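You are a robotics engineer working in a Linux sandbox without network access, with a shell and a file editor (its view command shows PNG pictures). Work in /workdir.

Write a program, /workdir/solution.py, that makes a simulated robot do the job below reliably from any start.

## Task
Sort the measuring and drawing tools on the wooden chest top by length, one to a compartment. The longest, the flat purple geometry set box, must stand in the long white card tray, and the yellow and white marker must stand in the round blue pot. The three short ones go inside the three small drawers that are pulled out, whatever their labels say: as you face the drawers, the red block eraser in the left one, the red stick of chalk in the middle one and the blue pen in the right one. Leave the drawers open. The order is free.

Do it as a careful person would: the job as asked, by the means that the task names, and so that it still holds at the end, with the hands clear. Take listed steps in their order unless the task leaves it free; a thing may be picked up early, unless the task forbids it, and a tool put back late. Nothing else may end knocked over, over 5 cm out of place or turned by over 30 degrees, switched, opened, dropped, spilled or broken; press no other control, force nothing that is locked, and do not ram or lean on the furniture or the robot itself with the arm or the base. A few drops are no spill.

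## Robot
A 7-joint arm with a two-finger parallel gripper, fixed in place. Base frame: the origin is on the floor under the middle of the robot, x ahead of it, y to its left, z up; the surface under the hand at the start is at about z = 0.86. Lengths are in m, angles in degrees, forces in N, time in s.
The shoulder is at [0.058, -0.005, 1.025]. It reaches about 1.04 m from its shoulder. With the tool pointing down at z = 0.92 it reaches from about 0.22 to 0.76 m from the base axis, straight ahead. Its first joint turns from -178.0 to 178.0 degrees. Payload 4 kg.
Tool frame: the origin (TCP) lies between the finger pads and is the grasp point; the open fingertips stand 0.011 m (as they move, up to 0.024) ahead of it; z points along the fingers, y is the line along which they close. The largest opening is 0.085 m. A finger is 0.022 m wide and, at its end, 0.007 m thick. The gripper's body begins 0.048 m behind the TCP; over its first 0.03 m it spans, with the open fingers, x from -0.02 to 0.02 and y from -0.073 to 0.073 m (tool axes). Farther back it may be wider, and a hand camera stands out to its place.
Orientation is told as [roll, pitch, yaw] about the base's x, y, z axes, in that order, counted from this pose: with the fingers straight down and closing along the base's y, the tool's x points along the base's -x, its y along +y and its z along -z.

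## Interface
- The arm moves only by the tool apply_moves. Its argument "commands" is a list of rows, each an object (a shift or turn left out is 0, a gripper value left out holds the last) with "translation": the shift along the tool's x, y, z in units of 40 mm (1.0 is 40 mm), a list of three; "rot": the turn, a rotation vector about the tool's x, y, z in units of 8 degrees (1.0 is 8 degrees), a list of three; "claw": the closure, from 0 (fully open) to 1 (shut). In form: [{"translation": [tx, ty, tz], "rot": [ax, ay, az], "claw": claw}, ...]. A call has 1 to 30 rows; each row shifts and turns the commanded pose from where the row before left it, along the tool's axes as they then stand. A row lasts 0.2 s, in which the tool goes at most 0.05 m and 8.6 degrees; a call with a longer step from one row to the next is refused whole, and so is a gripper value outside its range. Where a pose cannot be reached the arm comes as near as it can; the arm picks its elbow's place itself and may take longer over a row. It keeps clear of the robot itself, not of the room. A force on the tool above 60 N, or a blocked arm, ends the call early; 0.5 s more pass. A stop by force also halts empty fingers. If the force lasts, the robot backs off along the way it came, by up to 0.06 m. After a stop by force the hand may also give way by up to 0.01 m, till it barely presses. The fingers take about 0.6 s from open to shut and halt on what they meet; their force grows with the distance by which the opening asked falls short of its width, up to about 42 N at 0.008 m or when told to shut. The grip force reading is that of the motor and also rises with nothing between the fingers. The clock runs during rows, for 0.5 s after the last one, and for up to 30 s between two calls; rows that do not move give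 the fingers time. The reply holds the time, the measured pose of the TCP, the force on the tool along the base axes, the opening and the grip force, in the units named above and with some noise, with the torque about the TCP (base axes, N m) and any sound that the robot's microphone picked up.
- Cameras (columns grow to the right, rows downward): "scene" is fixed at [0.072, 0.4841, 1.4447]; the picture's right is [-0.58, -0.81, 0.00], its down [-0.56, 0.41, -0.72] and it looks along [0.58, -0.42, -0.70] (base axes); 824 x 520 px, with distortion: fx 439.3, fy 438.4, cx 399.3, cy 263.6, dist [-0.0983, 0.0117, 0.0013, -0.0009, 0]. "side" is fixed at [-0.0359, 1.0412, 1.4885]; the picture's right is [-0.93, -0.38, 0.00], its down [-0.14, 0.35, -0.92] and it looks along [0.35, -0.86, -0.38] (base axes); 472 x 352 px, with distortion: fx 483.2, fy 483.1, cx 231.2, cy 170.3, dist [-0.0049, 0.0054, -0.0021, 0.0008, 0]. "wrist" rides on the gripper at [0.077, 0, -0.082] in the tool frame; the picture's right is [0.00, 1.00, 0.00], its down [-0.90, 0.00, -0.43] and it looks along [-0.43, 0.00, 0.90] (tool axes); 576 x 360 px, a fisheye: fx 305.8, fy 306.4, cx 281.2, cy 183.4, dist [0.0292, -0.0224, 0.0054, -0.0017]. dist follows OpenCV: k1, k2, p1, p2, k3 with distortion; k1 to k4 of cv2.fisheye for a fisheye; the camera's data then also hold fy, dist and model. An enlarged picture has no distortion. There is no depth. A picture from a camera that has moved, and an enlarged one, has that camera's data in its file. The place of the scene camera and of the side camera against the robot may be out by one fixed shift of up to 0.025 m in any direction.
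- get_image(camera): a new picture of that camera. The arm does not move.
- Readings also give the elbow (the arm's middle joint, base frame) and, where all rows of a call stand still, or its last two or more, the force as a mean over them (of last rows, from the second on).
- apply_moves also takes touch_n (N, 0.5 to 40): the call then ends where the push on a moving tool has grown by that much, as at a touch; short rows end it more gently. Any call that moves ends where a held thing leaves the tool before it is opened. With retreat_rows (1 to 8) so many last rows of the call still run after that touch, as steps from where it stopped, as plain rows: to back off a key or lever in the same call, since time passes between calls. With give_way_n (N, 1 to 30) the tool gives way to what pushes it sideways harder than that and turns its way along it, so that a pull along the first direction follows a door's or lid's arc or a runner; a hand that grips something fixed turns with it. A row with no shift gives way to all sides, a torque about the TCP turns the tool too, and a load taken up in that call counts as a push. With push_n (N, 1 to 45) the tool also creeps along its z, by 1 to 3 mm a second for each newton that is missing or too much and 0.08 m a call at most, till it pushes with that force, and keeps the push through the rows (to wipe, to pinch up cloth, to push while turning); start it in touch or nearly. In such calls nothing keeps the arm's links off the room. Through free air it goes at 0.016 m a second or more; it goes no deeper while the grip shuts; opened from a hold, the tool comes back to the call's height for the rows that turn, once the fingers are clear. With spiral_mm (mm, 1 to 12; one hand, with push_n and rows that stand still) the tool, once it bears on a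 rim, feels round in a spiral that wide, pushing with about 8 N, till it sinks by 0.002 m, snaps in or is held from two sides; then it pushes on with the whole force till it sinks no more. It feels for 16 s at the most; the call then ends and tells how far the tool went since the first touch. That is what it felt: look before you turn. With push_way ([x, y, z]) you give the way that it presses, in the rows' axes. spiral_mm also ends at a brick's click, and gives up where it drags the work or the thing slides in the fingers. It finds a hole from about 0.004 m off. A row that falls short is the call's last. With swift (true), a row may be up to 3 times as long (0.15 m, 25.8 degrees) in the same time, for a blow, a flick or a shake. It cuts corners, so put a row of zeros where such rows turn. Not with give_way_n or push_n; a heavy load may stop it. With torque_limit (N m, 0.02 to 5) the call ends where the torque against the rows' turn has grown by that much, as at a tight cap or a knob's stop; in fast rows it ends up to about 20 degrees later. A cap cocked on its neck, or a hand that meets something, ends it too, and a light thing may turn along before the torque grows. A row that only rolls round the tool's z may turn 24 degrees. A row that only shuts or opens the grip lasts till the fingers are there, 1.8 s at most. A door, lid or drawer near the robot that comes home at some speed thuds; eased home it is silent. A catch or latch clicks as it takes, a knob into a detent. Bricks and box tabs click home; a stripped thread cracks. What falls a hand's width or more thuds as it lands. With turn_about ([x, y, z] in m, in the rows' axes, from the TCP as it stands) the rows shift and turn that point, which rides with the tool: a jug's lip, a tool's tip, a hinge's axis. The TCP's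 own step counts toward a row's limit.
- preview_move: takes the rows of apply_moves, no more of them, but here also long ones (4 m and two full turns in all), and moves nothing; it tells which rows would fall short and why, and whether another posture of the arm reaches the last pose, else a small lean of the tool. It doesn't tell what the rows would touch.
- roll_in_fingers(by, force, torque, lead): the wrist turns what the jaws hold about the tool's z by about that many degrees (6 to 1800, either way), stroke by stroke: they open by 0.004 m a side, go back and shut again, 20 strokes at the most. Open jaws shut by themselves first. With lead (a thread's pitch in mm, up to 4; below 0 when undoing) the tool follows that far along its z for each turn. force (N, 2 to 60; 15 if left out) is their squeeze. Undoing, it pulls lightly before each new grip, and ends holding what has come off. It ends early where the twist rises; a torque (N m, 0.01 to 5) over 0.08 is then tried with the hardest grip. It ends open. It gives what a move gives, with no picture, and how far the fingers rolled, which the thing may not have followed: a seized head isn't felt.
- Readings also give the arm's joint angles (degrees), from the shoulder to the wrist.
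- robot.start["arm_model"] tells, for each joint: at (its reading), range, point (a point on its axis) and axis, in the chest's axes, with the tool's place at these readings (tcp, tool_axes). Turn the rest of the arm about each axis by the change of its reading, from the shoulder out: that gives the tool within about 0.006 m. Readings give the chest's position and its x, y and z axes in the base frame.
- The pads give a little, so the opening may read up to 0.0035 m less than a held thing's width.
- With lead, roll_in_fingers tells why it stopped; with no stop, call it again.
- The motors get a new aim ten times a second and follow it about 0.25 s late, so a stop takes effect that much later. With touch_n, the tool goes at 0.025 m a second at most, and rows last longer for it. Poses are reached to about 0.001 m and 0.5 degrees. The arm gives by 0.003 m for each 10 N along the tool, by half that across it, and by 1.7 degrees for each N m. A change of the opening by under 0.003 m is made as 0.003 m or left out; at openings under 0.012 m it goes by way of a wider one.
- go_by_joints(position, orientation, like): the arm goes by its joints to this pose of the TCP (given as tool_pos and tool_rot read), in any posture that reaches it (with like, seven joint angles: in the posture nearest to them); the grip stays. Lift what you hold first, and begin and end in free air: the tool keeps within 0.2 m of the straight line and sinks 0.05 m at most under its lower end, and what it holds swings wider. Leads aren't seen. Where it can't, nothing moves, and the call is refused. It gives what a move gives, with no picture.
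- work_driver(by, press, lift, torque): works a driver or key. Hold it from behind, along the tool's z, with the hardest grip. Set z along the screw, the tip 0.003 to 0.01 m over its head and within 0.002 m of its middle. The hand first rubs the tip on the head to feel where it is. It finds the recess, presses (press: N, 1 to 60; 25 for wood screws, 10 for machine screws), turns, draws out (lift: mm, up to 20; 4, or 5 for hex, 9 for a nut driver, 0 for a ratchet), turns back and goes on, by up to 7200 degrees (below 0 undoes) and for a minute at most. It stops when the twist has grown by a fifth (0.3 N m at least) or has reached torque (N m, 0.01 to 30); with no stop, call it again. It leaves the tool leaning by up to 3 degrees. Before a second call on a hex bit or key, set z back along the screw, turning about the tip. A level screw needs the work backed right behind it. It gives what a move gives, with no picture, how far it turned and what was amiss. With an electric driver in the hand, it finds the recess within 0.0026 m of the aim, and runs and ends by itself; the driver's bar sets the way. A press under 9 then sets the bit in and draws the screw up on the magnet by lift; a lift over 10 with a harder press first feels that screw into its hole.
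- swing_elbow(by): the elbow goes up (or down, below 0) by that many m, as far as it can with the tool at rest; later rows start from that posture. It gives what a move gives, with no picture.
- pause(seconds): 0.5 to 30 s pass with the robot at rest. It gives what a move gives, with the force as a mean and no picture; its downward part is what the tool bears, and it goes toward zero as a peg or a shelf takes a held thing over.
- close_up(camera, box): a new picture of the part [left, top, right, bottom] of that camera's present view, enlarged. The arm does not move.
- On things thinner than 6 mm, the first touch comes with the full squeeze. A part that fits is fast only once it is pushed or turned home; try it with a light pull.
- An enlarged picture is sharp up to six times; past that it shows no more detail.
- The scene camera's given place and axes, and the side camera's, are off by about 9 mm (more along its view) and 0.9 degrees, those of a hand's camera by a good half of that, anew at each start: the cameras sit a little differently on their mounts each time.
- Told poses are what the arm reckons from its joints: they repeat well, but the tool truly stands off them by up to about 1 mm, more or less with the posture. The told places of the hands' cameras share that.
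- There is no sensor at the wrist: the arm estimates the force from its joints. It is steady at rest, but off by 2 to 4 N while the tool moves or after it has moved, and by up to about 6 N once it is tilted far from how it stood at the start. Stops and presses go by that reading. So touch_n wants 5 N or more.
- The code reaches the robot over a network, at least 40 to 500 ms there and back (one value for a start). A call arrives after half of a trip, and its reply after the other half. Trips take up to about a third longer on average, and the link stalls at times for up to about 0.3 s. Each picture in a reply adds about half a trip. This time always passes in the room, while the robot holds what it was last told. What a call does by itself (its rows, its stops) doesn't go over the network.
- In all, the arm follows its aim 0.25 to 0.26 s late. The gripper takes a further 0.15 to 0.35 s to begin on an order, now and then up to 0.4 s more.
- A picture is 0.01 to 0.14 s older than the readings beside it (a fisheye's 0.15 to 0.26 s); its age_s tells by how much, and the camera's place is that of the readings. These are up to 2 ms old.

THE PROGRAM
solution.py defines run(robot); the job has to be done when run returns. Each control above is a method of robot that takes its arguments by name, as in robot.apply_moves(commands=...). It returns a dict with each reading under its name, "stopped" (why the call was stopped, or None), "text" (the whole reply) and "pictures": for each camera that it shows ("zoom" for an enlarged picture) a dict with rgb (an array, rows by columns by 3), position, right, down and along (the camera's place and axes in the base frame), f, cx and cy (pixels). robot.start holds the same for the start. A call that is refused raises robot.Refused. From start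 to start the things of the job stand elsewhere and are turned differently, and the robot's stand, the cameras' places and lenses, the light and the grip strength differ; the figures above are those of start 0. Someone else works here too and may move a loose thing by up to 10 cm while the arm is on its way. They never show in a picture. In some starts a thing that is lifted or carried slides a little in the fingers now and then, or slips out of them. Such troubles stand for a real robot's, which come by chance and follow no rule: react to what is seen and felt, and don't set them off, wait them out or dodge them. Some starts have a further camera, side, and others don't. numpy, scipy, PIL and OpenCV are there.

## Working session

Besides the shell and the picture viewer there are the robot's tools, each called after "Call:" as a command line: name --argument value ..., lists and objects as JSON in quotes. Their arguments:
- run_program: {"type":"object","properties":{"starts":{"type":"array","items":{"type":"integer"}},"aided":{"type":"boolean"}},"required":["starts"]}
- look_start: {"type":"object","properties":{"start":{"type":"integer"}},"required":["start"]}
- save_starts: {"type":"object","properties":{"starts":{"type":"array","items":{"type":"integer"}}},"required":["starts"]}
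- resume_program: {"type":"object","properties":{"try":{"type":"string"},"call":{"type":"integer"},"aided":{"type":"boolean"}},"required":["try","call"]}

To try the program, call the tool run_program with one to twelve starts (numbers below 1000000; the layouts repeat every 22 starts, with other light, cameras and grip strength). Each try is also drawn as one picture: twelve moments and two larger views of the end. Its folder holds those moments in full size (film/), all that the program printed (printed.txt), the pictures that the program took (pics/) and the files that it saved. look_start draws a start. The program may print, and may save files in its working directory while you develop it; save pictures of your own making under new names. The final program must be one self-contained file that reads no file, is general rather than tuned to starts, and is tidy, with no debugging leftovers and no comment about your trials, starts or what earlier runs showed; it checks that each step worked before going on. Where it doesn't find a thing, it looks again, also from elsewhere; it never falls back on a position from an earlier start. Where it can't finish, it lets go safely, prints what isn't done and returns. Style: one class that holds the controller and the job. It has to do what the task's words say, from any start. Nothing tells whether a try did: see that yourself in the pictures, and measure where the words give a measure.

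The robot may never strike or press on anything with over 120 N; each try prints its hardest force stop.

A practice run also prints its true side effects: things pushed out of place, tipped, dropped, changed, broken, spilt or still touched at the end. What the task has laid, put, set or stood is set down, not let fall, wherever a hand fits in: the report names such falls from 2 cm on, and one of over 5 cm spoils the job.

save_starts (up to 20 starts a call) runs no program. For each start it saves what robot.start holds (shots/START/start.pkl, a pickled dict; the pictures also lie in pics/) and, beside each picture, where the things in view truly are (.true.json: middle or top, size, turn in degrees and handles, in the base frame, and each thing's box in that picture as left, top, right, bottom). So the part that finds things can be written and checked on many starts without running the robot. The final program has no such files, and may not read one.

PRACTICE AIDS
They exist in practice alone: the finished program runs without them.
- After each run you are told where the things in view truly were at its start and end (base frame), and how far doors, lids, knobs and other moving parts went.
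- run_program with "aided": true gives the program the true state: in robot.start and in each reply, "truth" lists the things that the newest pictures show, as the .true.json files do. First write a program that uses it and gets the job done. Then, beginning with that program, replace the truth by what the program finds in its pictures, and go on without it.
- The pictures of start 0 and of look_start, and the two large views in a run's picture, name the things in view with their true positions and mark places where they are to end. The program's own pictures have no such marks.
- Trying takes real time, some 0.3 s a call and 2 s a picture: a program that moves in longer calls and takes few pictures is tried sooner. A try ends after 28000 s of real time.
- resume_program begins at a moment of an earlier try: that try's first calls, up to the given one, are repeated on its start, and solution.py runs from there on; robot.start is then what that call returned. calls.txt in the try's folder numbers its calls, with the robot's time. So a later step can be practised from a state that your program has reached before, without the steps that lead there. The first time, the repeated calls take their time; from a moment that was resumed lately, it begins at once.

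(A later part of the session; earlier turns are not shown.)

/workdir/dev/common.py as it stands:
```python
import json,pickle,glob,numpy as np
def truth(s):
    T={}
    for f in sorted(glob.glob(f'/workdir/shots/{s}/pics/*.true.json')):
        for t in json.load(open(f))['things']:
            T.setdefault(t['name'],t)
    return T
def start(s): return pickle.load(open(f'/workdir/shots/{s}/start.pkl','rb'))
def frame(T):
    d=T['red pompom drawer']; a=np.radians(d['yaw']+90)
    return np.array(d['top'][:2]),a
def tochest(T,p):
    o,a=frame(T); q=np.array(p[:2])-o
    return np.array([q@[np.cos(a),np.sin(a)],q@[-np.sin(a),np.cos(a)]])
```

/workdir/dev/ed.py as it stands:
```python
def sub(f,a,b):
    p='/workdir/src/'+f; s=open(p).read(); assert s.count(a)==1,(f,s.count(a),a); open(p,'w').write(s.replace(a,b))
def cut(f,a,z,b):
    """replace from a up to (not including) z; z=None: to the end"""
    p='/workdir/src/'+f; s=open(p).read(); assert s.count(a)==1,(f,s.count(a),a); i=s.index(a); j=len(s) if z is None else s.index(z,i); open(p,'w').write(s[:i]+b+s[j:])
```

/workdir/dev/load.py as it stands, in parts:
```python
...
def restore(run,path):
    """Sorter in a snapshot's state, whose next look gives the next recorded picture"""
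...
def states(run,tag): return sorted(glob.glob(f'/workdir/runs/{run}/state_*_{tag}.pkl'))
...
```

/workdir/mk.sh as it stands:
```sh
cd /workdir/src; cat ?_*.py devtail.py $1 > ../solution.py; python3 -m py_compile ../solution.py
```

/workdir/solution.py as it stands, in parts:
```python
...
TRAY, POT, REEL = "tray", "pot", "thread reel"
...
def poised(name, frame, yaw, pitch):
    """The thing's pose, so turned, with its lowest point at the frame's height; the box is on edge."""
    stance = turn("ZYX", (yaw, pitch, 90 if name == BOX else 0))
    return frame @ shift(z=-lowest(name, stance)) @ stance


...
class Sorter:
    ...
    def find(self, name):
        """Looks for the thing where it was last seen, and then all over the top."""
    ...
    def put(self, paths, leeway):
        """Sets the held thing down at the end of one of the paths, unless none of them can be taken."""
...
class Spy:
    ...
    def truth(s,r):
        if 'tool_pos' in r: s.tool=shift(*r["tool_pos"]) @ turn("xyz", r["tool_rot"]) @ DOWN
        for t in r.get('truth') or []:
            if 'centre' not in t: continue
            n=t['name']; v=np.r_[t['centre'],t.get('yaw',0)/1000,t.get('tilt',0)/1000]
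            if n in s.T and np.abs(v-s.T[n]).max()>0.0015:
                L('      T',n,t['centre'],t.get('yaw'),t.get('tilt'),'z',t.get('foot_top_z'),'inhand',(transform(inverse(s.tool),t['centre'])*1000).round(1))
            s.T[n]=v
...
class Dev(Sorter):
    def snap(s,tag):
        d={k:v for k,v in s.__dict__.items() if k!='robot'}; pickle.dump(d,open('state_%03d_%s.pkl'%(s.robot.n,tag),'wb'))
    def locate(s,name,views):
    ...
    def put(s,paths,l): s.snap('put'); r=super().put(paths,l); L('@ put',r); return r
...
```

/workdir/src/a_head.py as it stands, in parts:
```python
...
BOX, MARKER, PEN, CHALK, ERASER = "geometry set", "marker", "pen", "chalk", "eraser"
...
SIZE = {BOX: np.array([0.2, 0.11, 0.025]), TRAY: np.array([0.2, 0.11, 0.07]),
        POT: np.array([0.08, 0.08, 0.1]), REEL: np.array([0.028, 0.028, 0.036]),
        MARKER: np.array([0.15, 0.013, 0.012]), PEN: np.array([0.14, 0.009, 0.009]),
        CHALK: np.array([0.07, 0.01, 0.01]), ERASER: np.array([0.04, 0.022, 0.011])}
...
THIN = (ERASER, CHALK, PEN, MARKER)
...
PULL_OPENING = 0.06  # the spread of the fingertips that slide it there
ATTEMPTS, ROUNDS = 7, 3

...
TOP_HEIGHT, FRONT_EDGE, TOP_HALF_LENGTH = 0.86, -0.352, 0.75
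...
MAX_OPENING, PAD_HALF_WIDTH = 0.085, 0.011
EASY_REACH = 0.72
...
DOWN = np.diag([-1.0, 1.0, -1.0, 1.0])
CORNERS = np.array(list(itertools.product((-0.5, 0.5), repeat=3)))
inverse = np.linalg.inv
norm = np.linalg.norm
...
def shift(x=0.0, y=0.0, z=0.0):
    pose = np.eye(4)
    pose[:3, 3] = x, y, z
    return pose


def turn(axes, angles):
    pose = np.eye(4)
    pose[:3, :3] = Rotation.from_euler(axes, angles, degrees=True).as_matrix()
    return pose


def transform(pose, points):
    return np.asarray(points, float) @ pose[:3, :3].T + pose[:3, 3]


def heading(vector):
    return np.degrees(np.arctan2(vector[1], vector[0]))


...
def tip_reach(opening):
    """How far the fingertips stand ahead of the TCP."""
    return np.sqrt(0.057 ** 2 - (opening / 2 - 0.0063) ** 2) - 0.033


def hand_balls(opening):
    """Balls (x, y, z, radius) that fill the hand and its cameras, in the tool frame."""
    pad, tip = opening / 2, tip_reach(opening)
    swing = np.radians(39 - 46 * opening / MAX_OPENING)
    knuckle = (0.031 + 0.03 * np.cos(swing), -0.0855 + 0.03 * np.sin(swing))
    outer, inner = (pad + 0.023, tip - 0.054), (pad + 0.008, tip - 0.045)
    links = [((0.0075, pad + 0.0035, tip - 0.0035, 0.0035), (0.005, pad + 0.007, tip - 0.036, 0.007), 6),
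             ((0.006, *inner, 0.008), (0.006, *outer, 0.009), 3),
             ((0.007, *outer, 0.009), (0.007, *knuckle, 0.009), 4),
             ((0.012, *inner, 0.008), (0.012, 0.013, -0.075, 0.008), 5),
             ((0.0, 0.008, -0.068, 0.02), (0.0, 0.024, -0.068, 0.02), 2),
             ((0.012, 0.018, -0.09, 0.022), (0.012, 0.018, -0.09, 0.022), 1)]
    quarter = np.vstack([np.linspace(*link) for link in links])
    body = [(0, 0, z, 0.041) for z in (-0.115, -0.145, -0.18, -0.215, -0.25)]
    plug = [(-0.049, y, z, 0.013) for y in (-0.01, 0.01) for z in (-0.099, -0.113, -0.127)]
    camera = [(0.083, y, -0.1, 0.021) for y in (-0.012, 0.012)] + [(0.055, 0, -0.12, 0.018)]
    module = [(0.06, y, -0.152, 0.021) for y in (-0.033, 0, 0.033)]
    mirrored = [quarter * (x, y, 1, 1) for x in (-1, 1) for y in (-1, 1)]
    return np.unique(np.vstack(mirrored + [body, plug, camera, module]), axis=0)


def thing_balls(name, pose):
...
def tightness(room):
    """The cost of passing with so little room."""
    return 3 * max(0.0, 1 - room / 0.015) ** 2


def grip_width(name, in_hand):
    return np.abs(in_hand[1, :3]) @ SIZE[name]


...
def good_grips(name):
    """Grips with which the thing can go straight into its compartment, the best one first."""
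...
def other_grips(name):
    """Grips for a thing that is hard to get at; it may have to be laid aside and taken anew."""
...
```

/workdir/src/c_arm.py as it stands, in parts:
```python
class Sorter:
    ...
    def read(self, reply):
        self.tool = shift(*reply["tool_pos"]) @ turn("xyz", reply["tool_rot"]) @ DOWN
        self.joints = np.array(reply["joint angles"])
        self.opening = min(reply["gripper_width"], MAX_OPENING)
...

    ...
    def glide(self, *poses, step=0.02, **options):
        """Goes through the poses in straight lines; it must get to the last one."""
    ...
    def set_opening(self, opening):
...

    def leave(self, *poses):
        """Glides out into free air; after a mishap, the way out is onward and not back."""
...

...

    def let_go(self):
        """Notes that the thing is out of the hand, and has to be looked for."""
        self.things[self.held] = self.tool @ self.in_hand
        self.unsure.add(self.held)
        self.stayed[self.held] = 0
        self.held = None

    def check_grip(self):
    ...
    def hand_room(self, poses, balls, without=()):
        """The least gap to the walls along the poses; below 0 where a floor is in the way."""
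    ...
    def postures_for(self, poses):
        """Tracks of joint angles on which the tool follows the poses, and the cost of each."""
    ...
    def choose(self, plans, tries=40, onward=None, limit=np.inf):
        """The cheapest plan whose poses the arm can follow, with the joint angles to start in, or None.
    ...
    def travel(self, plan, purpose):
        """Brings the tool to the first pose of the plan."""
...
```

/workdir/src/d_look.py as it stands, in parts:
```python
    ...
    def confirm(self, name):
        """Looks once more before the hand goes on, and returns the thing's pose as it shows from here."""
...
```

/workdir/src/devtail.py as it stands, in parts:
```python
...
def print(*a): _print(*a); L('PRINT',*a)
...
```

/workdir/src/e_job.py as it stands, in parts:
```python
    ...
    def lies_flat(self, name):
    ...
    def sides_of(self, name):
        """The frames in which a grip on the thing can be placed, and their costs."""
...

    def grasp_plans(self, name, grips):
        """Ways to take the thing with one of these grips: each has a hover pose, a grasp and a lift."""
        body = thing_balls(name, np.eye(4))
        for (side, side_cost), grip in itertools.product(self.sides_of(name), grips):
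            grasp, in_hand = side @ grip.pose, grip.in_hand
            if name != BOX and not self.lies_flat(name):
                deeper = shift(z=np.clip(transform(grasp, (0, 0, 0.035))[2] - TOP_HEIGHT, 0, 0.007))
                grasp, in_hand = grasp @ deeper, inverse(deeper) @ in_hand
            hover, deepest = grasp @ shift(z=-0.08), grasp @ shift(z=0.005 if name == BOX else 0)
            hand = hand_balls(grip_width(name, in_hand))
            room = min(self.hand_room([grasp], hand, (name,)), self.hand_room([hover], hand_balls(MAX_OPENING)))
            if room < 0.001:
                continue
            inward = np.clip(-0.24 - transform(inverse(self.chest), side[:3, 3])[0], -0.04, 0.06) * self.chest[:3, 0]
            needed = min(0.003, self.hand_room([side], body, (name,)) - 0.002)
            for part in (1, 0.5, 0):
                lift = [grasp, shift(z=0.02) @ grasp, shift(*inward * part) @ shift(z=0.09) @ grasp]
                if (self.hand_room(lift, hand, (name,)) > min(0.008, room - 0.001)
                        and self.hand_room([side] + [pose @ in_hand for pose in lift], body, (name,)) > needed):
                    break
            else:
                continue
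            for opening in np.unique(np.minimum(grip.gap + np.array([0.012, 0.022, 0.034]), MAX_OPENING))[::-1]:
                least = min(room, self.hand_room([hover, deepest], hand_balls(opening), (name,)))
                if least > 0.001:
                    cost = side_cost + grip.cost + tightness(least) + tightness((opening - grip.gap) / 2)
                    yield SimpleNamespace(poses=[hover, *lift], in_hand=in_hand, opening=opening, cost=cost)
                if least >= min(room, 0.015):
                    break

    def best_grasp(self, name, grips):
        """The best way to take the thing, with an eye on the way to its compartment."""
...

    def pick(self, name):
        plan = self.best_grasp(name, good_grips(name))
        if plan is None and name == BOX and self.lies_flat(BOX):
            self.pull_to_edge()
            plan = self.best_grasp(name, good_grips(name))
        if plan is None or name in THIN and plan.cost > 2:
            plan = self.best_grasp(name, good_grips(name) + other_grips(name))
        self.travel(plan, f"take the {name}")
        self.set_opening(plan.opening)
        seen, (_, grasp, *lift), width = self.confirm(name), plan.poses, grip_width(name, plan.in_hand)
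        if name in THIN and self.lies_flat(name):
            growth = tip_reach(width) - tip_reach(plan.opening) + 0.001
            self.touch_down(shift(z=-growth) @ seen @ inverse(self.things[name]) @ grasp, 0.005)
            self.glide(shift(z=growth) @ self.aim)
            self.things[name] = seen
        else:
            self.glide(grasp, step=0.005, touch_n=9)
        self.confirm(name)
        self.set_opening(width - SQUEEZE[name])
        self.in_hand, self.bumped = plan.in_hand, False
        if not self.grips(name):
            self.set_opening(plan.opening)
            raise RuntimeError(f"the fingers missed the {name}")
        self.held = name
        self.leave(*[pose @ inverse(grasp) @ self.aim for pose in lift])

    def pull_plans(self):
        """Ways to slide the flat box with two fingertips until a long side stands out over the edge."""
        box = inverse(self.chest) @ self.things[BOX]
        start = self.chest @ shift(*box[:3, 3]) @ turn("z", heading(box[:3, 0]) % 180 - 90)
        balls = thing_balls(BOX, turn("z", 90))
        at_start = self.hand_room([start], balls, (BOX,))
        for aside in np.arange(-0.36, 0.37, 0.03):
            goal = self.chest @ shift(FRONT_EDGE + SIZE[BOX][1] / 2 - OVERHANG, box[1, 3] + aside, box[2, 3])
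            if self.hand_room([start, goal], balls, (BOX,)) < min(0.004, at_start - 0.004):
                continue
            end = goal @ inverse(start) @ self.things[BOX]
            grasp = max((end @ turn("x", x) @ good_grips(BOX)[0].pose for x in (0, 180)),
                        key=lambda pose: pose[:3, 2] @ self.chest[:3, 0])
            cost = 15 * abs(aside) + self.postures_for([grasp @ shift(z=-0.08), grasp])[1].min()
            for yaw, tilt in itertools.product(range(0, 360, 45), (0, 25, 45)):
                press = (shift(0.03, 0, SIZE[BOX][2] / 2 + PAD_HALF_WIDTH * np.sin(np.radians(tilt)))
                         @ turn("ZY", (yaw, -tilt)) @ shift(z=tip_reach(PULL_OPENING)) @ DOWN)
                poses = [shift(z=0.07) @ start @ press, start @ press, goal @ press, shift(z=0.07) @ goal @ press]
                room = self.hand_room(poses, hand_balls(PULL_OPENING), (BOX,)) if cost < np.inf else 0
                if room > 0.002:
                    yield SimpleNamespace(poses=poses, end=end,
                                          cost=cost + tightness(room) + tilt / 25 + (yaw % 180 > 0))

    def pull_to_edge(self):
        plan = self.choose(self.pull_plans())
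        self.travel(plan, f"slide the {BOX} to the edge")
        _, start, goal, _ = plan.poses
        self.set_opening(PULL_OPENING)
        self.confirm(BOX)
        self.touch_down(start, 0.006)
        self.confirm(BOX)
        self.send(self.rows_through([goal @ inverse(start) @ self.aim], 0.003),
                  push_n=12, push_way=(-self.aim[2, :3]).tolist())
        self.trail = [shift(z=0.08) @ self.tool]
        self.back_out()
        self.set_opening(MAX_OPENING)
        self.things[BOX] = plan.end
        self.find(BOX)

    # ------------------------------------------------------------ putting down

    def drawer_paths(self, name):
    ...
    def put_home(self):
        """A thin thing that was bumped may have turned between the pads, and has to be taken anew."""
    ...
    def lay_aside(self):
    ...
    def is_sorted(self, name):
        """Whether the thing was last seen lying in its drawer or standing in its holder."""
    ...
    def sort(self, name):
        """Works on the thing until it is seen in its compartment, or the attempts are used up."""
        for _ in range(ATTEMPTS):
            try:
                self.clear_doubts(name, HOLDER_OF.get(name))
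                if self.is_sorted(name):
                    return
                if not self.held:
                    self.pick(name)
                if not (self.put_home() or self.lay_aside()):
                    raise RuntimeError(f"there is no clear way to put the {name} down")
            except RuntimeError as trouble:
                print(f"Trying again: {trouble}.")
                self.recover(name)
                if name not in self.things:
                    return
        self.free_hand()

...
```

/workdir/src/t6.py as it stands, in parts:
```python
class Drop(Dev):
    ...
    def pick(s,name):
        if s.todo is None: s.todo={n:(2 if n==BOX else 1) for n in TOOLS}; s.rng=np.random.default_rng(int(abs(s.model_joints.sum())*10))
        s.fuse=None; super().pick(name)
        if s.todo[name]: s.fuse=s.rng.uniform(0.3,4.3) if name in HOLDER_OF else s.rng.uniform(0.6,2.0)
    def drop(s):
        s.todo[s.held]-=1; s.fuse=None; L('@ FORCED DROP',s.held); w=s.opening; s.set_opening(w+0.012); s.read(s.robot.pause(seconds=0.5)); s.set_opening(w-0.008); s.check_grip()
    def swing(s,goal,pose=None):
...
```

```bash
cd /workdir; cat src/t4.py src/t5.py; ls runs/018_start60/ | grep -v state_; ls runs/018_start60/state*pick* | tail -22 | head -4;  ls runs/018_start53/state*pick* | head -3; sed -n 1,3p runs/018_start60/calls.txt | cut -c1-150
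```

```text
def run(robot):
    robot=Spy(robot); s=Sorter(robot)
    s.chest=shift(0.622,-0.033,0.86)
    s.bystanders=[slab(s.chest,(-0.4,0.3),(-1,1),(0,0.13))]
    q0=s.joints.copy(); q1=np.array([-38.,-13,-6,121,-52,53,21])
    for f in (1,0.9,0.75,0.5,0.25,0.4,0.6,0.8,0.9,1,0,1):
        L(f,q0+f*(q1-q0))
        try: s.swing(q0+f*(q1-q0))
        except RuntimeError as e: pass

def run(robot):
    robot.start['pictures']={'wrist':{'rgb':np.zeros((50,50,3),np.uint8)}}
    robot=Spy(robot); s=Sorter(robot)
    m=robot.start['arm_model']; T=shift(*m['tcp']); T[:3,:3]=np.array(m['tool_axes']).T; s.model_tool=shift(*robot.start['chest position'])@T
    L(s.forward(s.joints[None])[0][0]-s.tool)
    q0=s.joints.copy(); q1=np.array([28,19,-39,104,20,52,150.] if q0[0]>0 else [-18,31,-67,117,-83,21,62.])
    for f in (1,1,0.9,0.75,0.5,0.25,0,0.2,0.4,0.6,0.8,1,0,1):
        L(f,q0+f*(q1-q0))
        try: s.swing(q0+f*(q1-q0))
        except RuntimeError as e: pass
calls.txt
film
film.png
log.txt
pics
printed.txt
rec.pkl
solution.py
runs/018_start60/state_248_pick.pkl
runs/018_start60/state_279_pick.pkl
runs/018_start60/state_320_pick.pkl
runs/018_start60/state_327_pick.pkl
runs/018_start53/state_030_pick.pkl
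runs/018_start53/state_064_pick.pkl
runs/018_start53/state_071_pick.pkl
1 5.7 s go_by_joints
2 7.7 s go_by_joints
3 10.0 s go_by_joints
```

```bash
cd /workdir/dev; python3 - <<'EOF'
from ed import *
cut('e_job.py','''        body = thing_balls(name, np.eye(4))
        for (side, side_cost)''','''            for opening in np.unique''','''        for (side, side_cost), grip in itertools.product(self.sides_of(name), grips):
            grasp, in_hand = side @ grip.pose, grip.in_hand
            if name != BOX and not self.lies_flat(name):
                deeper = shift(z=np.clip(transform(grasp, (0, 0, 0.035))[2] - TOP_HEIGHT, 0, 0.007))
                grasp, in_hand = grasp @ deeper, inverse(deeper) @ in_hand
            hover, deepest = grasp @ shift(z=-0.08), grasp @ shift(z=0.005 if name == BOX else 0)
            hand = hand_balls(grip_width(name, in_hand))
            room = min(self.hand_room([grasp], hand, (name,)), self.hand_room([hover], hand_balls(MAX_OPENING)))
            if room < 0.001:
                continue
            for lift in lifts @ grasp:
                if self.hand_room(lift, hand, (name,)) > min(0.008, room - 0.001):
                    break
            else:
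                continue
''')
sub('e_job.py','''each has a hover pose, a grasp and a lift."""
''','''each has a hover pose, a grasp and a lift."""
        lifts = np.reshape(list(self.lifts(name)), (-1, 3, 4, 4))
''')
sub('e_job.py','''    def grasp_plans(self''','''    def can_move(self, name, moves):
        """Whether the thing gets no tighter against anything in these moves than it is now."""
        pose, body = self.things[name], thing_balls(name, np.eye(4))
        return (self.hand_room([pose, *moves @ pose], body, (name,))
                > min(0.003, self.hand_room([pose], body, (name,)) - 0.003))

    def lifts(self, name):
        """Shifts that take the thing up; best toward the middle of the top, and out from under a handle."""
        inward = np.clip(-0.24 - (inverse(self.chest) @ self.things[name])[0, 3], -0.04, 0.06) * self.chest[:3, 0]
        for first, rise, last in ((0, 0.02, 1), (0, 0.02, 0.5), (0, 0.02, 0), (0.7, 0.004, 1)):
            lift = np.array([np.eye(4), shift(*inward[:2] * first, rise), shift(*inward[:2] * last, 0.09)])
            if self.can_move(name, lift):
                yield lift

    def grasp_plans(self''')
sub('e_job.py','''        balls = thing_balls(BOX, turn("z", 90))
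        at_start = self.hand_room([start], balls, (BOX,))
''','')
sub('e_job.py','''            if self.hand_room([start, goal], balls, (BOX,)) < min(0.004, at_start - 0.004):
''','''            if not self.can_move(BOX, [goal @ inverse(start)]):
''')
sub('e_job.py','''    # ------------------------------------------------------------ putting down
''','''    def push_plans(self, name):
        """Ways to push the thing along its length or across it with shut fingers, to where it has more room."""
        pose, body = self.things[name], thing_balls(name, np.eye(4))
        axis = pose[:3, np.abs(pose[2, :2]).argmin()]
        for way, length in itertools.product(heading(axis) + np.arange(0, 360, 90), (0.04, 0.09, 0.15)):
            frame = shift(*pose[:3, 3]) @ turn("z", way)
            move = frame @ shift(length) @ inverse(frame)
            x, y, _ = transform(inverse(self.chest) @ move, pose[:3, 3])
            if x < FRONT_EDGE + 0.06 or norm((move @ pose)[:2, 3]) > EASY_REACH + 0.1 or not self.can_move(name, [move]):
                continue
            cost = 5 * length + tightness(max(0, self.hand_room([move @ pose], body, (name,))) / 3)
            behind = shift(transform(inverse(frame) @ pose, CORNERS * SIZE[name])[:, 0].min() - PAD_HALF_WIDTH)
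            for yaw, tilt in itertools.product(range(0, 360, 90), (0, -25, 25, 45)):
                touch = frame @ behind @ turn("ZY", (yaw, -tilt)) @ shift(z=tip_reach(0)) @ DOWN
                start, goal = frame @ shift(-0.012) @ inverse(frame) @ touch, move @ touch
                poses = [shift(z=0.1) @ start, start, goal, shift(z=0.1) @ move @ start]
                room = self.hand_room(poses, hand_balls(0), (name,))
                if min(room, self.hand_room(poses[:2], hand_balls(0))) > 0.001:
                    yield SimpleNamespace(poses=poses, end=move @ pose, cost=cost + tightness(room) + abs(tilt) / 50)

    def push_clear(self, name):
        plan = self.choose(self.push_plans(name))
        self.travel(plan, f"take the {name}")
        self.confirm(name)
        self.set_opening(0)
        self.glide(*plan.poses[1:3], step=0.005, touch_n=9)
        self.leave(plan.poses[3])
        self.set_opening(MAX_OPENING)
        self.things[name] = plan.end
        self.unsure.add(name)

    # ------------------------------------------------------------ putting down
''')
EOF
cat > /tmp/g.py <<'EOF'
import sys; sys.path.insert(0,'/workdir/dev')
from load import *
S=restore('018_start53',states('018_start53','pick')[2]); name=ERASER
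P=list(S.grasp_plans(name,good_grips(name)+other_grips(name))); print(len(P)); p=S.best_grasp(name,good_grips(name)+other_grips(name)); print(p and p.cost)
print(len(list(S.push_plans(name))))
S=restore('018_start60',[f for f in states('018_start60','pick')][-1]); name=BOX
P=list(S.push_plans(name)); print(len(P))
for p in P[:14]: print((inverse(S.chest)@p.poses[1])[:3,2:].T.round(2).ravel(),(inverse(S.chest)@p.end)[:3,3].round(2),p.cost,S.postures_for(p.poses)[1].min())
EOF
python3 /tmp/g.py
```

```text
39
1.1425813641553084
25
59
[ 0.    0.   -1.   -0.18 -0.26  0.08] [-0.17 -0.42  0.05] 2.9037212861283064 0.0
[ 0.02 -0.42 -0.91 -0.18 -0.25  0.07] [-0.17 -0.42  0.05] 3.454793825361508 0.0
[ 0.03 -0.71 -0.71 -0.18 -0.24  0.07] [-0.17 -0.42  0.05] 4.693642359537381 0.0
[ 0.    0.   -1.   -0.18 -0.26  0.08] [-0.17 -0.42  0.05] 2.9425326375204466 0.0
[ 0.42  0.02 -0.91 -0.19 -0.26  0.07] [-0.17 -0.42  0.05] 3.371862588866321 0.0
[ 0.71  0.03 -0.71 -0.2  -0.26  0.07] [-0.17 -0.42  0.05] 3.771862588866321 0.0
[ 0.    0.   -1.   -0.18 -0.26  0.08] [-0.17 -0.42  0.05] 2.9037212861283037 0.0
[ 0.02 -0.42 -0.91 -0.18 -0.25  0.07] [-0.17 -0.42  0.05] 3.4547938253615023 0.0
[ 0.    0.   -1.   -0.18 -0.26  0.08] [-0.17 -0.42  0.05] 2.9425326375204466 0.0
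[ 0.42  0.02 -0.91 -0.19 -0.26  0.07] [-0.17 -0.42  0.05] 3.371862588866321 0.0
[ 0.    0.   -1.   -0.18 -0.26  0.08] [-0.17 -0.47  0.05] 3.1383043632274603 0.0
[ 0.02 -0.42 -0.91 -0.18 -0.25  0.07] [-0.17 -0.47  0.05] 3.690428971100717 0.0
[ 0.03 -0.71 -0.71 -0.18 -0.24  0.07] [-0.17 -0.47  0.05] 5.11336271551064 0.0
[ 0.    0.   -1.   -0.18 -0.26  0.08] [-0.17 -0.47  0.05] 3.177344879790146 0.0
```

```bash
cd /workdir/dev; python3 - <<'EOF'
from ed import *
cut('e_job.py','''    def push_plans(self, name):''','''    def push_clear''','''    def push_plans(self, name):
        """Ways to push the thing with shut fingers to where it has more room; a leaning box is stood up so."""
        pose, body = self.things[name], thing_balls(name, np.eye(4))
        axis = pose[:3, np.abs(pose[2, :2]).argmin()]
        for way, length in itertools.product(heading(axis) + np.arange(0, 360, 90), (0.04, 0.068)):
            frame = shift(*pose[:3, 3]) @ turn("z", way)
            move, back = shift(*frame[:3, 0] * length), shift(*frame[:3, 0] * -0.012)
            end = move @ pose
            if (inverse(self.chest) @ end)[0, 3] < FRONT_EDGE + 0.05 or not self.can_move(name, [move]):
                continue
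            cost = 5 * norm(end[:2, 3]) + tightness(max(0, self.hand_room([end], body, (name,))) / 5)
            corners = transform(inverse(frame) @ pose, CORNERS * SIZE[name])
            x, _, z = corners[corners[:, 0].argmin()]
            behind = frame @ shift(x - PAD_HALF_WIDTH, 0, max(z - 0.012, corners[:, 2].min() + 0.003))
            for yaw, tilt in itertools.product(range(0, 360, 90), (0, -25, 25, 45)):
                touch = behind @ fingertips(yaw, tilt, 0)
                poses = [shift(z=0.1) @ back @ touch, back @ touch, move @ touch, shift(z=0.1) @ back @ move @ touch]
                room = self.hand_room(poses, hand_balls(0), (name,))
                if min(room, self.hand_room(poses[:2], hand_balls(0))) > 0.001:
                    yield SimpleNamespace(poses=poses, end=end, cost=cost + tightness(room) / 2 + abs(tilt) / 50)

''')
sub('e_job.py','''                press = (shift(0.03, 0, SIZE[BOX][2] / 2 + PAD_HALF_WIDTH * np.sin(np.radians(tilt)))
                         @ turn("ZY", (yaw, -tilt)) @ shift(z=tip_reach(PULL_OPENING)) @ DOWN)
''','''                press = shift(0.03, 0, SIZE[BOX][2] / 2) @ fingertips(yaw, tilt, PULL_OPENING)
''')
sub('a_head.py','''def hand_balls(opening):''','''def fingertips(yaw, tilt, opening):
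    """The tool's pose, so turned and tilted, with its fingertips standing on the origin."""
    rise = PAD_HALF_WIDTH * abs(np.sin(np.radians(tilt)))
    return shift(z=rise) @ turn("ZY", (yaw, -tilt)) @ shift(z=tip_reach(opening)) @ DOWN


def hand_balls(opening):''')
cut('e_job.py','''    def pick(self, name):''','''        self.travel(plan, f"take the {name}")
        self.set_opening(plan.opening)''','''    def pick(self, name):
        """Takes the thing; if the fingers cannot get round it, it is shifted instead."""
        plan = self.best_grasp(name, good_grips(name))
        if plan is None and name == BOX and self.lies_flat(BOX):
            return self.pull_to_edge()
        if plan is None or name in THIN and plan.cost > 2:
            plan = self.best_grasp(name, good_grips(name) + other_grips(name))
        if plan is None:
            return self.push_clear(name)
        return self.grasp(name, plan)

    def grasp(self, name, plan):
''')
sub('e_job.py','''        self.things[BOX] = plan.end
        self.find(BOX)
''','''        self.has_moved(BOX, plan.end)
''')
sub('e_job.py','''        self.things[name] = plan.end
        self.unsure.add(name)
''','''        self.has_moved(name, plan.end)
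''')
sub('e_job.py','''self.travel(plan, f"take the {name}")
        self.confirm(name)''','''self.travel(plan, f"take or shift the {name}")
        self.confirm(name)''')
sub('c_arm.py','''    def let_go(self):
        """Notes that the thing is out of the hand, and has to be looked for."""
        self.things[self.held] = self.tool @ self.in_hand
        self.unsure.add(self.held)
        self.stayed[self.held] = 0
        self.held = None
''','''    def has_moved(self, name, pose):
        """Notes that the thing has to be looked for near that pose."""
        self.things[name], self.stayed[name] = pose, 0
        self.unsure.add(name)

    def let_go(self):
        self.has_moved(self.held, self.tool @ self.in_hand)
        self.held = None
''')
sub('e_job.py','''                if not (self.put_home() or self.lay_aside()):''','''                if self.held and not (self.put_home() or self.lay_aside()):''')
sub('a_head.py','ATTEMPTS, ROUNDS = 7, 3','ATTEMPTS, ROUNDS = 8, 3')
EOF
python3 /tmp/g.py | head -24; cat > ../src/t7.py <<'EOF'

def run(robot):
    import base64
    st=STATE[min(STATE,key=lambda k:np.abs(np.array(k)-robot.start['joint angles']).max())]; d=pickle.loads(base64.b64decode(st[1]))
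    robot=Spy(robot); s=robot.S=Dev.__new__(Dev); s.__dict__.update(d); s.robot=robot; robot.truth(robot.start); s.stayed=dict.fromkeys(SIZE,0); s.sort(st[0]); print(s.is_sorted(st[0]))
EOF
cat > res.py <<'EOF'
"""builds solution.py for resuming: res.py RUN CALL NAME ..."""
import sys,pickle,base64,glob,os
a=sys.argv[1:]; D={}
for run,n,name in zip(a[::3],a[1::3],a[2::3]):
    b=open(glob.glob('/workdir/runs/%s/state_%03d_pick.pkl'%(run,int(n)))[0],'rb').read()
    D[tuple(map(float,pickle.loads(b)['joints']))]=({'box':'geometry set'}.get(name,name),base64.b64encode(b).decode())
os.system('sh /workdir/mk.sh t7.py'); open('/workdir/solution.py','a').write('\nSTATE=%r\n'%D)
EOF
python3 res.py 018_start60 320 box 018_start53 64 eraser
```

```text
39
1.1425813641553084
27
50
[ 0.71  0.03 -0.71 -0.2  -0.26  0.03] [-0.17 -0.42  0.05] 7.2519081677745865 0.0
[ 0.71  0.03 -0.71 -0.2  -0.26  0.03] [-0.17 -0.45  0.05] 7.360695586238081 0.0
[ 0.    0.   -1.   -0.17 -0.5   0.11] [-0.18 -0.34  0.05] 6.0525177778854475 inf
[ 0.02 -0.42 -0.91 -0.17 -0.49  0.12] [-0.18 -0.34  0.05] 6.5525177778854475 0.0
[-0.02  0.42 -0.91 -0.17 -0.51  0.12] [-0.18 -0.34  0.05] 6.5525177778854475 inf
[-0.03  0.71 -0.71 -0.17 -0.52  0.11] [-0.18 -0.34  0.05] 6.952517777885448 inf
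[ 0.    0.   -1.   -0.17 -0.5   0.11] [-0.18 -0.34  0.05] 6.0525177778854475 inf
[ 0.42  0.02 -0.91 -0.18 -0.5   0.12] [-0.18 -0.34  0.05] 6.5525177778854475 inf
[ 0.    0.   -1.   -0.17 -0.5   0.11] [-0.18 -0.34  0.05] 6.0525177778854475 inf
[-0.02  0.42 -0.91 -0.17 -0.51  0.12] [-0.18 -0.34  0.05] 6.5525177778854475 inf
[ 0.02 -0.42 -0.91 -0.17 -0.49  0.12] [-0.18 -0.34  0.05] 6.5525177778854475 0.0
[ 0.03 -0.71 -0.71 -0.17 -0.49  0.11] [-0.18 -0.34  0.05] 6.952517777885448 0.0
[ 0.    0.   -1.   -0.17 -0.5   0.11] [-0.18 -0.34  0.05] 6.0525177778854475 inf
[ 0.42  0.02 -0.91 -0.18 -0.5   0.12] [-0.18 -0.34  0.05] 6.5525177778854475 inf
```

```bash
cd /workdir/dev; python3 - <<'EOF'
from ed import *
cut('e_job.py','''        if plan is None and name == BOX and self.lies_flat(BOX):''','''    def grasp(self''','''        pull = self.choose(self.pull_plans()) if plan is None and name == BOX and self.lies_flat(BOX) else None
        if not (plan or pull) or name in THIN and plan.cost > 2:
            plan = self.best_grasp(name, good_grips(name) + other_grips(name))
        if plan:
            self.grasp(name, plan)
        elif pull:
            self.pull_to_edge(pull)
        else:
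            self.push_clear(name, self.choose(self.push_plans(name)))

''')
sub('e_job.py','''    def pull_to_edge(self):
        plan = self.choose(self.pull_plans())
''','''    def pull_to_edge(self, plan):
''')
sub('e_job.py','''    def push_clear(self, name):
        plan = self.choose(self.push_plans(name))
''','''    def push_clear(self, name, plan):
''')
sub('t6.py','if s.todo[name]:','if s.held and s.todo[name]:')
sub('t6.py','s.set_opening(w-0.008)','s.set_opening(w-0.02)')
EOF
python3 res.py 018_start60 320 box 018_start53 64 eraser
```

```text
(no output)
```

Call:
resume_program --try "018_start60" --call 320 --aided true

```text
start 60: the program ran to its end; ended at 860 s after 41 calls; force stops 0; side effects: none; picture: runs/019_start60/film.png
truly, at the start (base frame, m): geometry set middle [0.587, -0.12, 0.872], turned 45.0 degrees; display tray middle [0.725, 0.019, 0.895], turned 139.0 degrees; red chalk middle [0.477, 0.137, 0.865], turned 36.0 degrees; red pompom drawer top [0.508, 0.321, 0.871], turned -45.0 degrees; red eraser middle [0.368, 0.278, 0.865], turned -142.0 degrees; red eraser drawer top [0.42, 0.41, 0.871], turned -45.0 degrees; marker middle [0.24, 0.492, 0.866], turned 57.0 degrees; blue pen pot middle [0.105, 0.368, 0.91], turned 58.0 degrees; blue pen middle [0.317, 0.178, 0.864], turned -7.0 degrees; red chalk drawer top [0.597, 0.233, 0.871], turned -45.0 degrees; pink pompom drawer middle [0.577, 0.39, 1.188], slid to 0.0 (shut 0.0, open 0.12); yellow pompom drawer middle [0.577, 0.39, 1.113], slid to 0.0 (shut 0.0, open 0.12); white pompom drawer middle [0.577, 0.39, 1.263], slid to 0.0 (shut 0.0, open 0.12); pink eraser drawer middle [0.489, 0.479, 1.188], slid to 0.0 (shut 0.0, open 0.12); pink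 chalk drawer middle [0.666, 0.302, 1.188], slid to 0.0 (shut 0.0, open 0.12); yellow eraser drawer middle [0.489, 0.479, 1.113], slid to 0.0 (shut 0.0, open 0.12)
truly, at the end (base frame, m): geometry set middle [0.725, 0.019, 0.964], turned -29.0 degrees; display tray middle [0.725, 0.019, 0.895], turned 139.0 degrees; red chalk middle [0.488, 0.306, 0.876], turned 135.0 degrees; red eraser middle [0.4, 0.391, 0.877], turned -45.0 degrees; marker middle [0.086, 0.379, 0.938], turned 132.0 degrees; blue pen pot middle [0.105, 0.368, 0.91], turned 58.0 degrees; blue pen middle [0.588, 0.245, 0.876], turned 159.0 degrees; red chalk drawer top [0.597, 0.233, 0.871], turned -45.0 degrees; yellow marble drawer middle [0.843, 0.125, 1.113], slid to 0.0 (shut 0.0, open 0.12); green marble drawer middle [0.843, 0.125, 1.038], slid to 0.0 (shut 0.0, open 0.12); pink marble drawer middle [0.843, 0.125, 1.188], slid to 0.0 (shut 0.0, open 0.12); yellow magnet drawer middle [0.754, 0.214, 1.113], slid to 0.0 (shut 0.0, open 0.12); green magnet drawer middle [0.754, 0.214, 1.038], slid to 0.0 (shut 0.0, open 0.12); blue marble drawer middle [0.843, 0.125, 0.963], slid to 0.0 (shut 0.0, open 0.12); yellow die drawer middle [0.931, 0.037, 1.113], slid to 0.0 (shut 0.0, open 0.12); green die drawer middle [0.931, 0.037, 1.038], slid to 0.0 (shut 0.0, open 0.12)
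truly, parts that move: pink pompom drawer slides from 0 (shut) to 120 (open) mm: 0 at the start, 0 to 0 on the way, 0 at the end; yellow pompom drawer slides from 0 (shut) to 120 (open) mm: 0 at the start, 0 to 0 on the way, 0 at the end; white pompom drawer slides from 0 (shut) to 120 (open) mm: 0 at the start, 0 to 0 on the way, 0 at the end; pink eraser drawer slides from 0 (shut) to 120 (open) mm: 0 at the start, 0 to 0 on the way, 0 at the end; pink chalk drawer slides from 0 (shut) to 120 (open) mm: 0 at the start, 0 to 0 on the way, 0 at the end; yellow eraser drawer slides from 0 (shut) to 120 (open) mm: 0 at the start, 0 to 0 on the way, 0 at the end; white chalk drawer slides from 0 (shut) to 120 (open) mm: 0 at the start, 0 to 0 on the way, 0 at the end; yellow chalk drawer slides from 0 (shut) to 120 (open) mm: 0 at the start, 0 to 0 on the way, 0 at the end
Trying again: the geometry set is not where it was.
Skipping a look: there is no clear way to look there.
Skipping a look: there is no clear way to look there.
True
```

Call:
resume_program --try "018_start53" --call 64 --aided true

```text
start 53: the program ran to its end; ended at 286 s after 61 calls; force stops 0; side effects: none; picture: runs/020_start53/film.png
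truly, at the start (base frame, m): geometry set middle [0.587, -0.049, 0.872], turned 45.0 degrees; display tray middle [0.747, 0.054, 0.895], turned -30.0 degrees; red chalk middle [0.448, 0.162, 0.865], turned 140.0 degrees; red pompom drawer top [0.508, 0.392, 0.871], turned -45.0 degrees; red eraser middle [0.345, 0.337, 0.865], turned -139.0 degrees; red eraser drawer top [0.42, 0.48, 0.871], turned -45.0 degrees; marker middle [0.269, 0.308, 0.866], turned -165.0 degrees; blue pen pot middle [0.186, 0.563, 0.91], turned 34.0 degrees; blue pen middle [0.357, 0.226, 0.864], turned 132.0 degrees; red chalk drawer top [0.597, 0.304, 0.871], turned -45.0 degrees; red chalk drawer middle [0.581, 0.288, 0.888], slid to 0.12 (shut 0.0, open 0.12); pink chalk drawer middle [0.666, 0.373, 1.188], slid to 0.0 (shut 0.0, open 0.12); yellow chalk drawer middle [0.666, 0.373, 1.113], slid to 0.0 (shut 0.0, open 0.12); white chalk drawer middle [0.666, 0.373, 1.263], slid to 0.0 (shut 0.0, open 0.12)
truly, at the end (base frame, m): geometry set middle [0.587, -0.049, 0.872], turned 45.0 degrees; display tray middle [0.747, 0.054, 0.895], turned -30.0 degrees; red chalk middle [0.448, 0.162, 0.865], turned 140.0 degrees; red pompom drawer top [0.508, 0.392, 0.871], turned -45.0 degrees; red eraser middle [0.41, 0.47, 0.877], turned -45.0 degrees; red eraser drawer top [0.42, 0.481, 0.871], turned -45.0 degrees; marker middle [0.269, 0.308, 0.866], turned -165.0 degrees; blue pen pot middle [0.186, 0.563, 0.91], turned 34.0 degrees; blue pen middle [0.357, 0.226, 0.864], turned 132.0 degrees; red chalk drawer top [0.597, 0.304, 0.871], turned -45.0 degrees; green peg jaw middle [0.399, 0.636, 1.03], turned to -0.0 degrees (shut 0.0, open 15.0); yellow peg drawer middle [0.401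, 0.638, 1.113], slid to 0.0 (shut 0.0, open 0.12); green peg drawer middle [0.401, 0.638, 1.038], slid to 0.0 (shut 0.0, open 0.12); green eraser middle [0.477, 0.564, 1.027], turned -36.0 degrees; yellow eraser drawer middle [0.489, 0.549, 1.113], slid to 0.0 (shut 0.0, open 0.12); green eraser drawer middle [0.489, 0.549, 1.038], slid to 0.0 (shut 0.0, open 0.12)
truly, parts that move: red chalk drawer slides from 0 (shut) to 120 (open) mm: 120 at the start, 120 to 120 on the way, 120 at the end; pink chalk drawer slides from 0 (shut) to 120 (open) mm: 0 at the start, 0 to 0 on the way, 0 at the end; yellow chalk drawer slides from 0 (shut) to 120 (open) mm: 0 at the start, 0 to 0 on the way, 0 at the end; white chalk drawer slides from 0 (shut) to 120 (open) mm: 0 at the start, 0 to 0 on the way, 0 at the end; yellow magnet drawer slides from 0 (shut) to 120 (open) mm: 0 at the start, 0 to 0 on the way, 0 at the end; green chalk drawer slides from 0 (shut) to 120 (open) mm: 0 at the start, 0 to 0 on the way, 0 at the end; pink magnet drawer slides from 0 (shut) to 120 (open) mm: 0 at the start, 0 to 0 on the way, 0 at the end; green magnet drawer slides from 0 (shut) to 120 (open) mm: 0 at the start, 0 to 0 on the way, 0 at the end
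Trying again: the eraser is not where it was.
Trying again: the eraser is not where it was.
True
```

```bash
cd /workdir; for r in 019_start60 020_start53; do grep "^@\|PRINT\| T " runs/$r/log.txt | sed 's/inhand.*//; s/  */ /g; s/geometry set/box/' | cut -c1-90 | head -24 | tr '\n' '|'; echo; echo; done
```

```text
@ ===== pick box|@ travel take or shift the box cost 4.6|PRINT Trying again: the box is not where it was.|PRINT Skipping a look: there is no clear way to look there.|@ locate box 1 False [-176. -380. 51.] rise -0 err [13.9 4.6 -3.5] |@ locate box 2 True [-188. -372. 55.] rise 0 err [-0.5 1.8 -0. ] |@ ===== pick box|@ travel take the box cost 0.5|@ confirm [ 0. 0. -1.4] 0.1 err [-1.4 0.8 -0. ]|@ confirm [-0. 0. -1.2] 0.0 err [-1.3 0.9 -0. ]| T box [0.663, -0.05, 0.915] -131.0 90 z [0.86, 0.97] | T box [0.635, -0.079, 1.005] -126.0 90 z [0.95, 1.061] |@ travel put the box down cost 0.3| T box [0.725, -0.009, 1.067] 24.0 78 z [0.993, 1.14] | T box [0.642, 0.031, 1.033] 6.0 74 z [0.957, 1.108] | T box [0.584, 0.037, 1.066] 2.0 68 z [0.989, 1.143] | T box [0.725, 0.02, 1.06] -30.0 0 z [0.96, 1.161] |@ hold box 2 [-39. -0.3 46.1] [-38.3 0.8 47.8]| T box [0.725, 0.019, 0.982] -30.0 0 z [0.882, 1.082] | T box [0.725, 0.019, 0.964] -29.0 0 z [0.864, 1.064] |@ hold box 1 [-39.3 0.2 46.1] [-38.7 0.6 47.4]|@ put True|PRINT Skipping a look: there is no clear way to look there.|@ locate box 1 False [ -96. -366. 103.] rise 90 err [-0.9 1. -0.6] |

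@ ===== pick eraser|@ travel take the eraser cost 1.8|PRINT Trying again: the eraser is not where it was.|@ locate eraser 2 True [-155. 125. 20.] rise 90 err [ 0.5 -1.3 -0. ] |@ ===== pick eraser|@ travel take the eraser cost 1.1|PRINT Trying again: the eraser is not where it was.|@ locate eraser 2 True [-154. 125. 20.] rise 90 err [ 0.6 -0.8 -0. ] |@ ===== pick eraser|@ travel take the eraser cost 1.2|@ confirm [0. 0. 0.] 0.0 err [ 0.6 -0.8 -0. ]|@ confirm [0. 0. 0.] 0.0 err [ 0.6 -0.8 -0. ]| T red eraser [0.335, 0.395, 0.88] -40.0 62 z [0.86, 0.901] | T red eraser [0.307, 0.367, 0.971] -40.0 62 z [0.95, 0.991] |@ travel put the eraser down cost 2.4| T red eraser [0.31, 0.37, 0.971] -46.0 62 z [0.95, 0.991] | T red eraser [0.391, 0.451, 0.97] -45.0 62 z [0.95, 0.99] | T red eraser [0.4, 0.46, 0.931] -45.0 62 z [0.911, 0.951] | T red eraser [0.4, 0.46, 0.907] -45.0 62 z [0.886, 0.927] | T red eraser [0.4, 0.46, 0.892] -45.0 62 z [0.871, 0.912] | T red eraser [0.41, 0.47, 0.877] -45.0 0 z [0.871, 0.882] |@ put True|@ locate eraser 2 True [-49. 125. 15.] rise 0 err [ 0.2 -0.5 -1.5] sorted|PRINT True|
```

```bash
cd /workdir/dev; python3 res.py 018_start60 320 box; python3 - <<'EOF'
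p='/workdir/solution.py'; s=open(p).read()
s=s.replace("s.sort(st[0]); print","tip(s); s.sort(st[0]); print")
s+='''
def tip(s):
    s.find(BOX); s.pick(BOX); path=[[shift(z=0.08)@e,e] for e in [poised(BOX,s.things[TRAY]@shift(0,sg*0.115,-0.035),yaw,p) for yaw in (0,180) for p in (0,180) for sg in (1,)]]]
    s.put([(p,0) for p in path],0.02); s.find(BOX)
    cm=s.can_move; s.can_move=lambda n,m: m[0][:3,3]@s.chest[:3,0]>0.03 and norm(m[0][:3,3])<0.05
    s.push_clear(BOX,s.choose(s.push_plans(BOX))); del s.can_move
'''
s=s.replace("if k!='robot'}","if k not in('robot','can_move')}")
open(p,'w').write(s)
EOF
```

```text
(no output)
```

Call:
resume_program --try "018_start60" --call 320 --aided true

```text
start 60: the program crashed; ended at 758 s after 0 calls; force stops 0; side effects: none; picture: runs/021_start60/film.png
truly, at the start (base frame, m): geometry set middle [0.587, -0.12, 0.872], turned 45.0 degrees; display tray middle [0.725, 0.019, 0.895], turned 139.0 degrees; red chalk middle [0.477, 0.137, 0.865], turned 36.0 degrees; red pompom drawer top [0.508, 0.321, 0.871], turned -45.0 degrees; red eraser middle [0.368, 0.278, 0.865], turned -142.0 degrees; red eraser drawer top [0.42, 0.41, 0.871], turned -45.0 degrees; marker middle [0.24, 0.492, 0.866], turned 57.0 degrees; blue pen pot middle [0.105, 0.368, 0.91], turned 58.0 degrees; blue pen middle [0.317, 0.178, 0.864], turned -7.0 degrees; red chalk drawer top [0.597, 0.233, 0.871], turned -45.0 degrees; pink pompom drawer middle [0.577, 0.39, 1.188], slid to 0.0 (shut 0.0, open 0.12); yellow pompom drawer middle [0.577, 0.39, 1.113], slid to 0.0 (shut 0.0, open 0.12); white pompom drawer middle [0.577, 0.39, 1.263], slid to 0.0 (shut 0.0, open 0.12); pink eraser drawer middle [0.489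, 0.479, 1.188], slid to 0.0 (shut 0.0, open 0.12); pink chalk drawer middle [0.666, 0.302, 1.188], slid to 0.0 (shut 0.0, open 0.12); yellow eraser drawer middle [0.489, 0.479, 1.113], slid to 0.0 (shut 0.0, open 0.12)
truly, at the end (base frame, m): geometry set middle [0.663, -0.051, 0.915], turned 49.0 degrees; display tray middle [0.725, 0.019, 0.895], turned 139.0 degrees; red chalk middle [0.488, 0.306, 0.876], turned 135.0 degrees; red pompom drawer top [0.508, 0.321, 0.871], turned -45.0 degrees; red eraser middle [0.4, 0.391, 0.877], turned -45.0 degrees; red eraser drawer top [0.42, 0.41, 0.871], turned -45.0 degrees; marker middle [0.086, 0.379, 0.938], turned 132.0 degrees; blue pen pot middle [0.105, 0.368, 0.91], turned 58.0 degrees; blue pen middle [0.588, 0.245, 0.876], turned 159.0 degrees; red chalk drawer top [0.597, 0.233, 0.871], turned -45.0 degrees; yellow marble drawer middle [0.843, 0.125, 1.113], slid to 0.0 (shut 0.0, open 0.12); green marble drawer middle [0.843, 0.125, 1.038], slid to 0.0 (shut 0.0, open 0.12); pink marble drawer middle [0.843, 0.125, 1.188], slid to 0.0 (shut 0.0, open 0.12); blue marble drawer middle [0.843, 0.125, 0.963], slid to 0.0 (shut 0.0, open 0.12); yellow die drawer middle [0.931, 0.037, 1.113], slid to 0.0 (shut 0.0, open 0.12); green die drawer middle [0.931, 0.037, 1.038], slid to 0.0 (shut 0.0, open 0.12)
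truly, parts that move: pink pompom drawer slides from 0 (shut) to 120 (open) mm: 0 at the start, 0 to 0 on the way, 0 at the end; yellow pompom drawer slides from 0 (shut) to 120 (open) mm: 0 at the start, 0 to 0 on the way, 0 at the end; white pompom drawer slides from 0 (shut) to 120 (open) mm: 0 at the start, 0 to 0 on the way, 0 at the end; pink eraser drawer slides from 0 (shut) to 120 (open) mm: 0 at the start, 0 to 0 on the way, 0 at the end; pink chalk drawer slides from 0 (shut) to 120 (open) mm: 0 at the start, 0 to 0 on the way, 0 at the end; yellow eraser drawer slides from 0 (shut) to 120 (open) mm: 0 at the start, 0 to 0 on the way, 0 at the end; yellow marble drawer slides from 0 (shut) to 120 (open) mm: 0 at the start, 0 to 0 on the way, 0 at the end; green marble drawer slides from 0 (shut) to 120 (open) mm: 0 at the start, 0 to 0 on the way, 0 at the end
Traceback (most recent call last):
  File "solution.py", line 1567
    s.find(BOX); s.pick(BOX); path=[[shift(z=0.08)@e,e] for e in [poised(BOX,s.things[TRAY]@shift(0,sg*0.115,-0.035),yaw,p) for yaw in (0,180) for p in (0,180) for sg in (1,)]]]
                                                                                                                                                                                ^
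SyntaxError: unmatched ']'
```

```bash
cd /workdir; for r in 021_start60; do grep "^@\|PRINT\| T " runs/$r/log.txt | grep -v "confirm\|False\|Skipping" | sed 's/inhand.*//; s/  */ /g; s/geometry set/box/' | cut -c1-90 | sed -n 8,40p | tr '\n' '|'; echo; echo; done
```

```text
grep: runs/021_start60/log.txt: No such file or directory
```

```bash
cd /workdir; sed -i 's/for sg in (1,)\]\]\]/for sg in (1,)]]/' solution.py; python3 -m py_compile solution.py && echo ok
```

```text
ok
```

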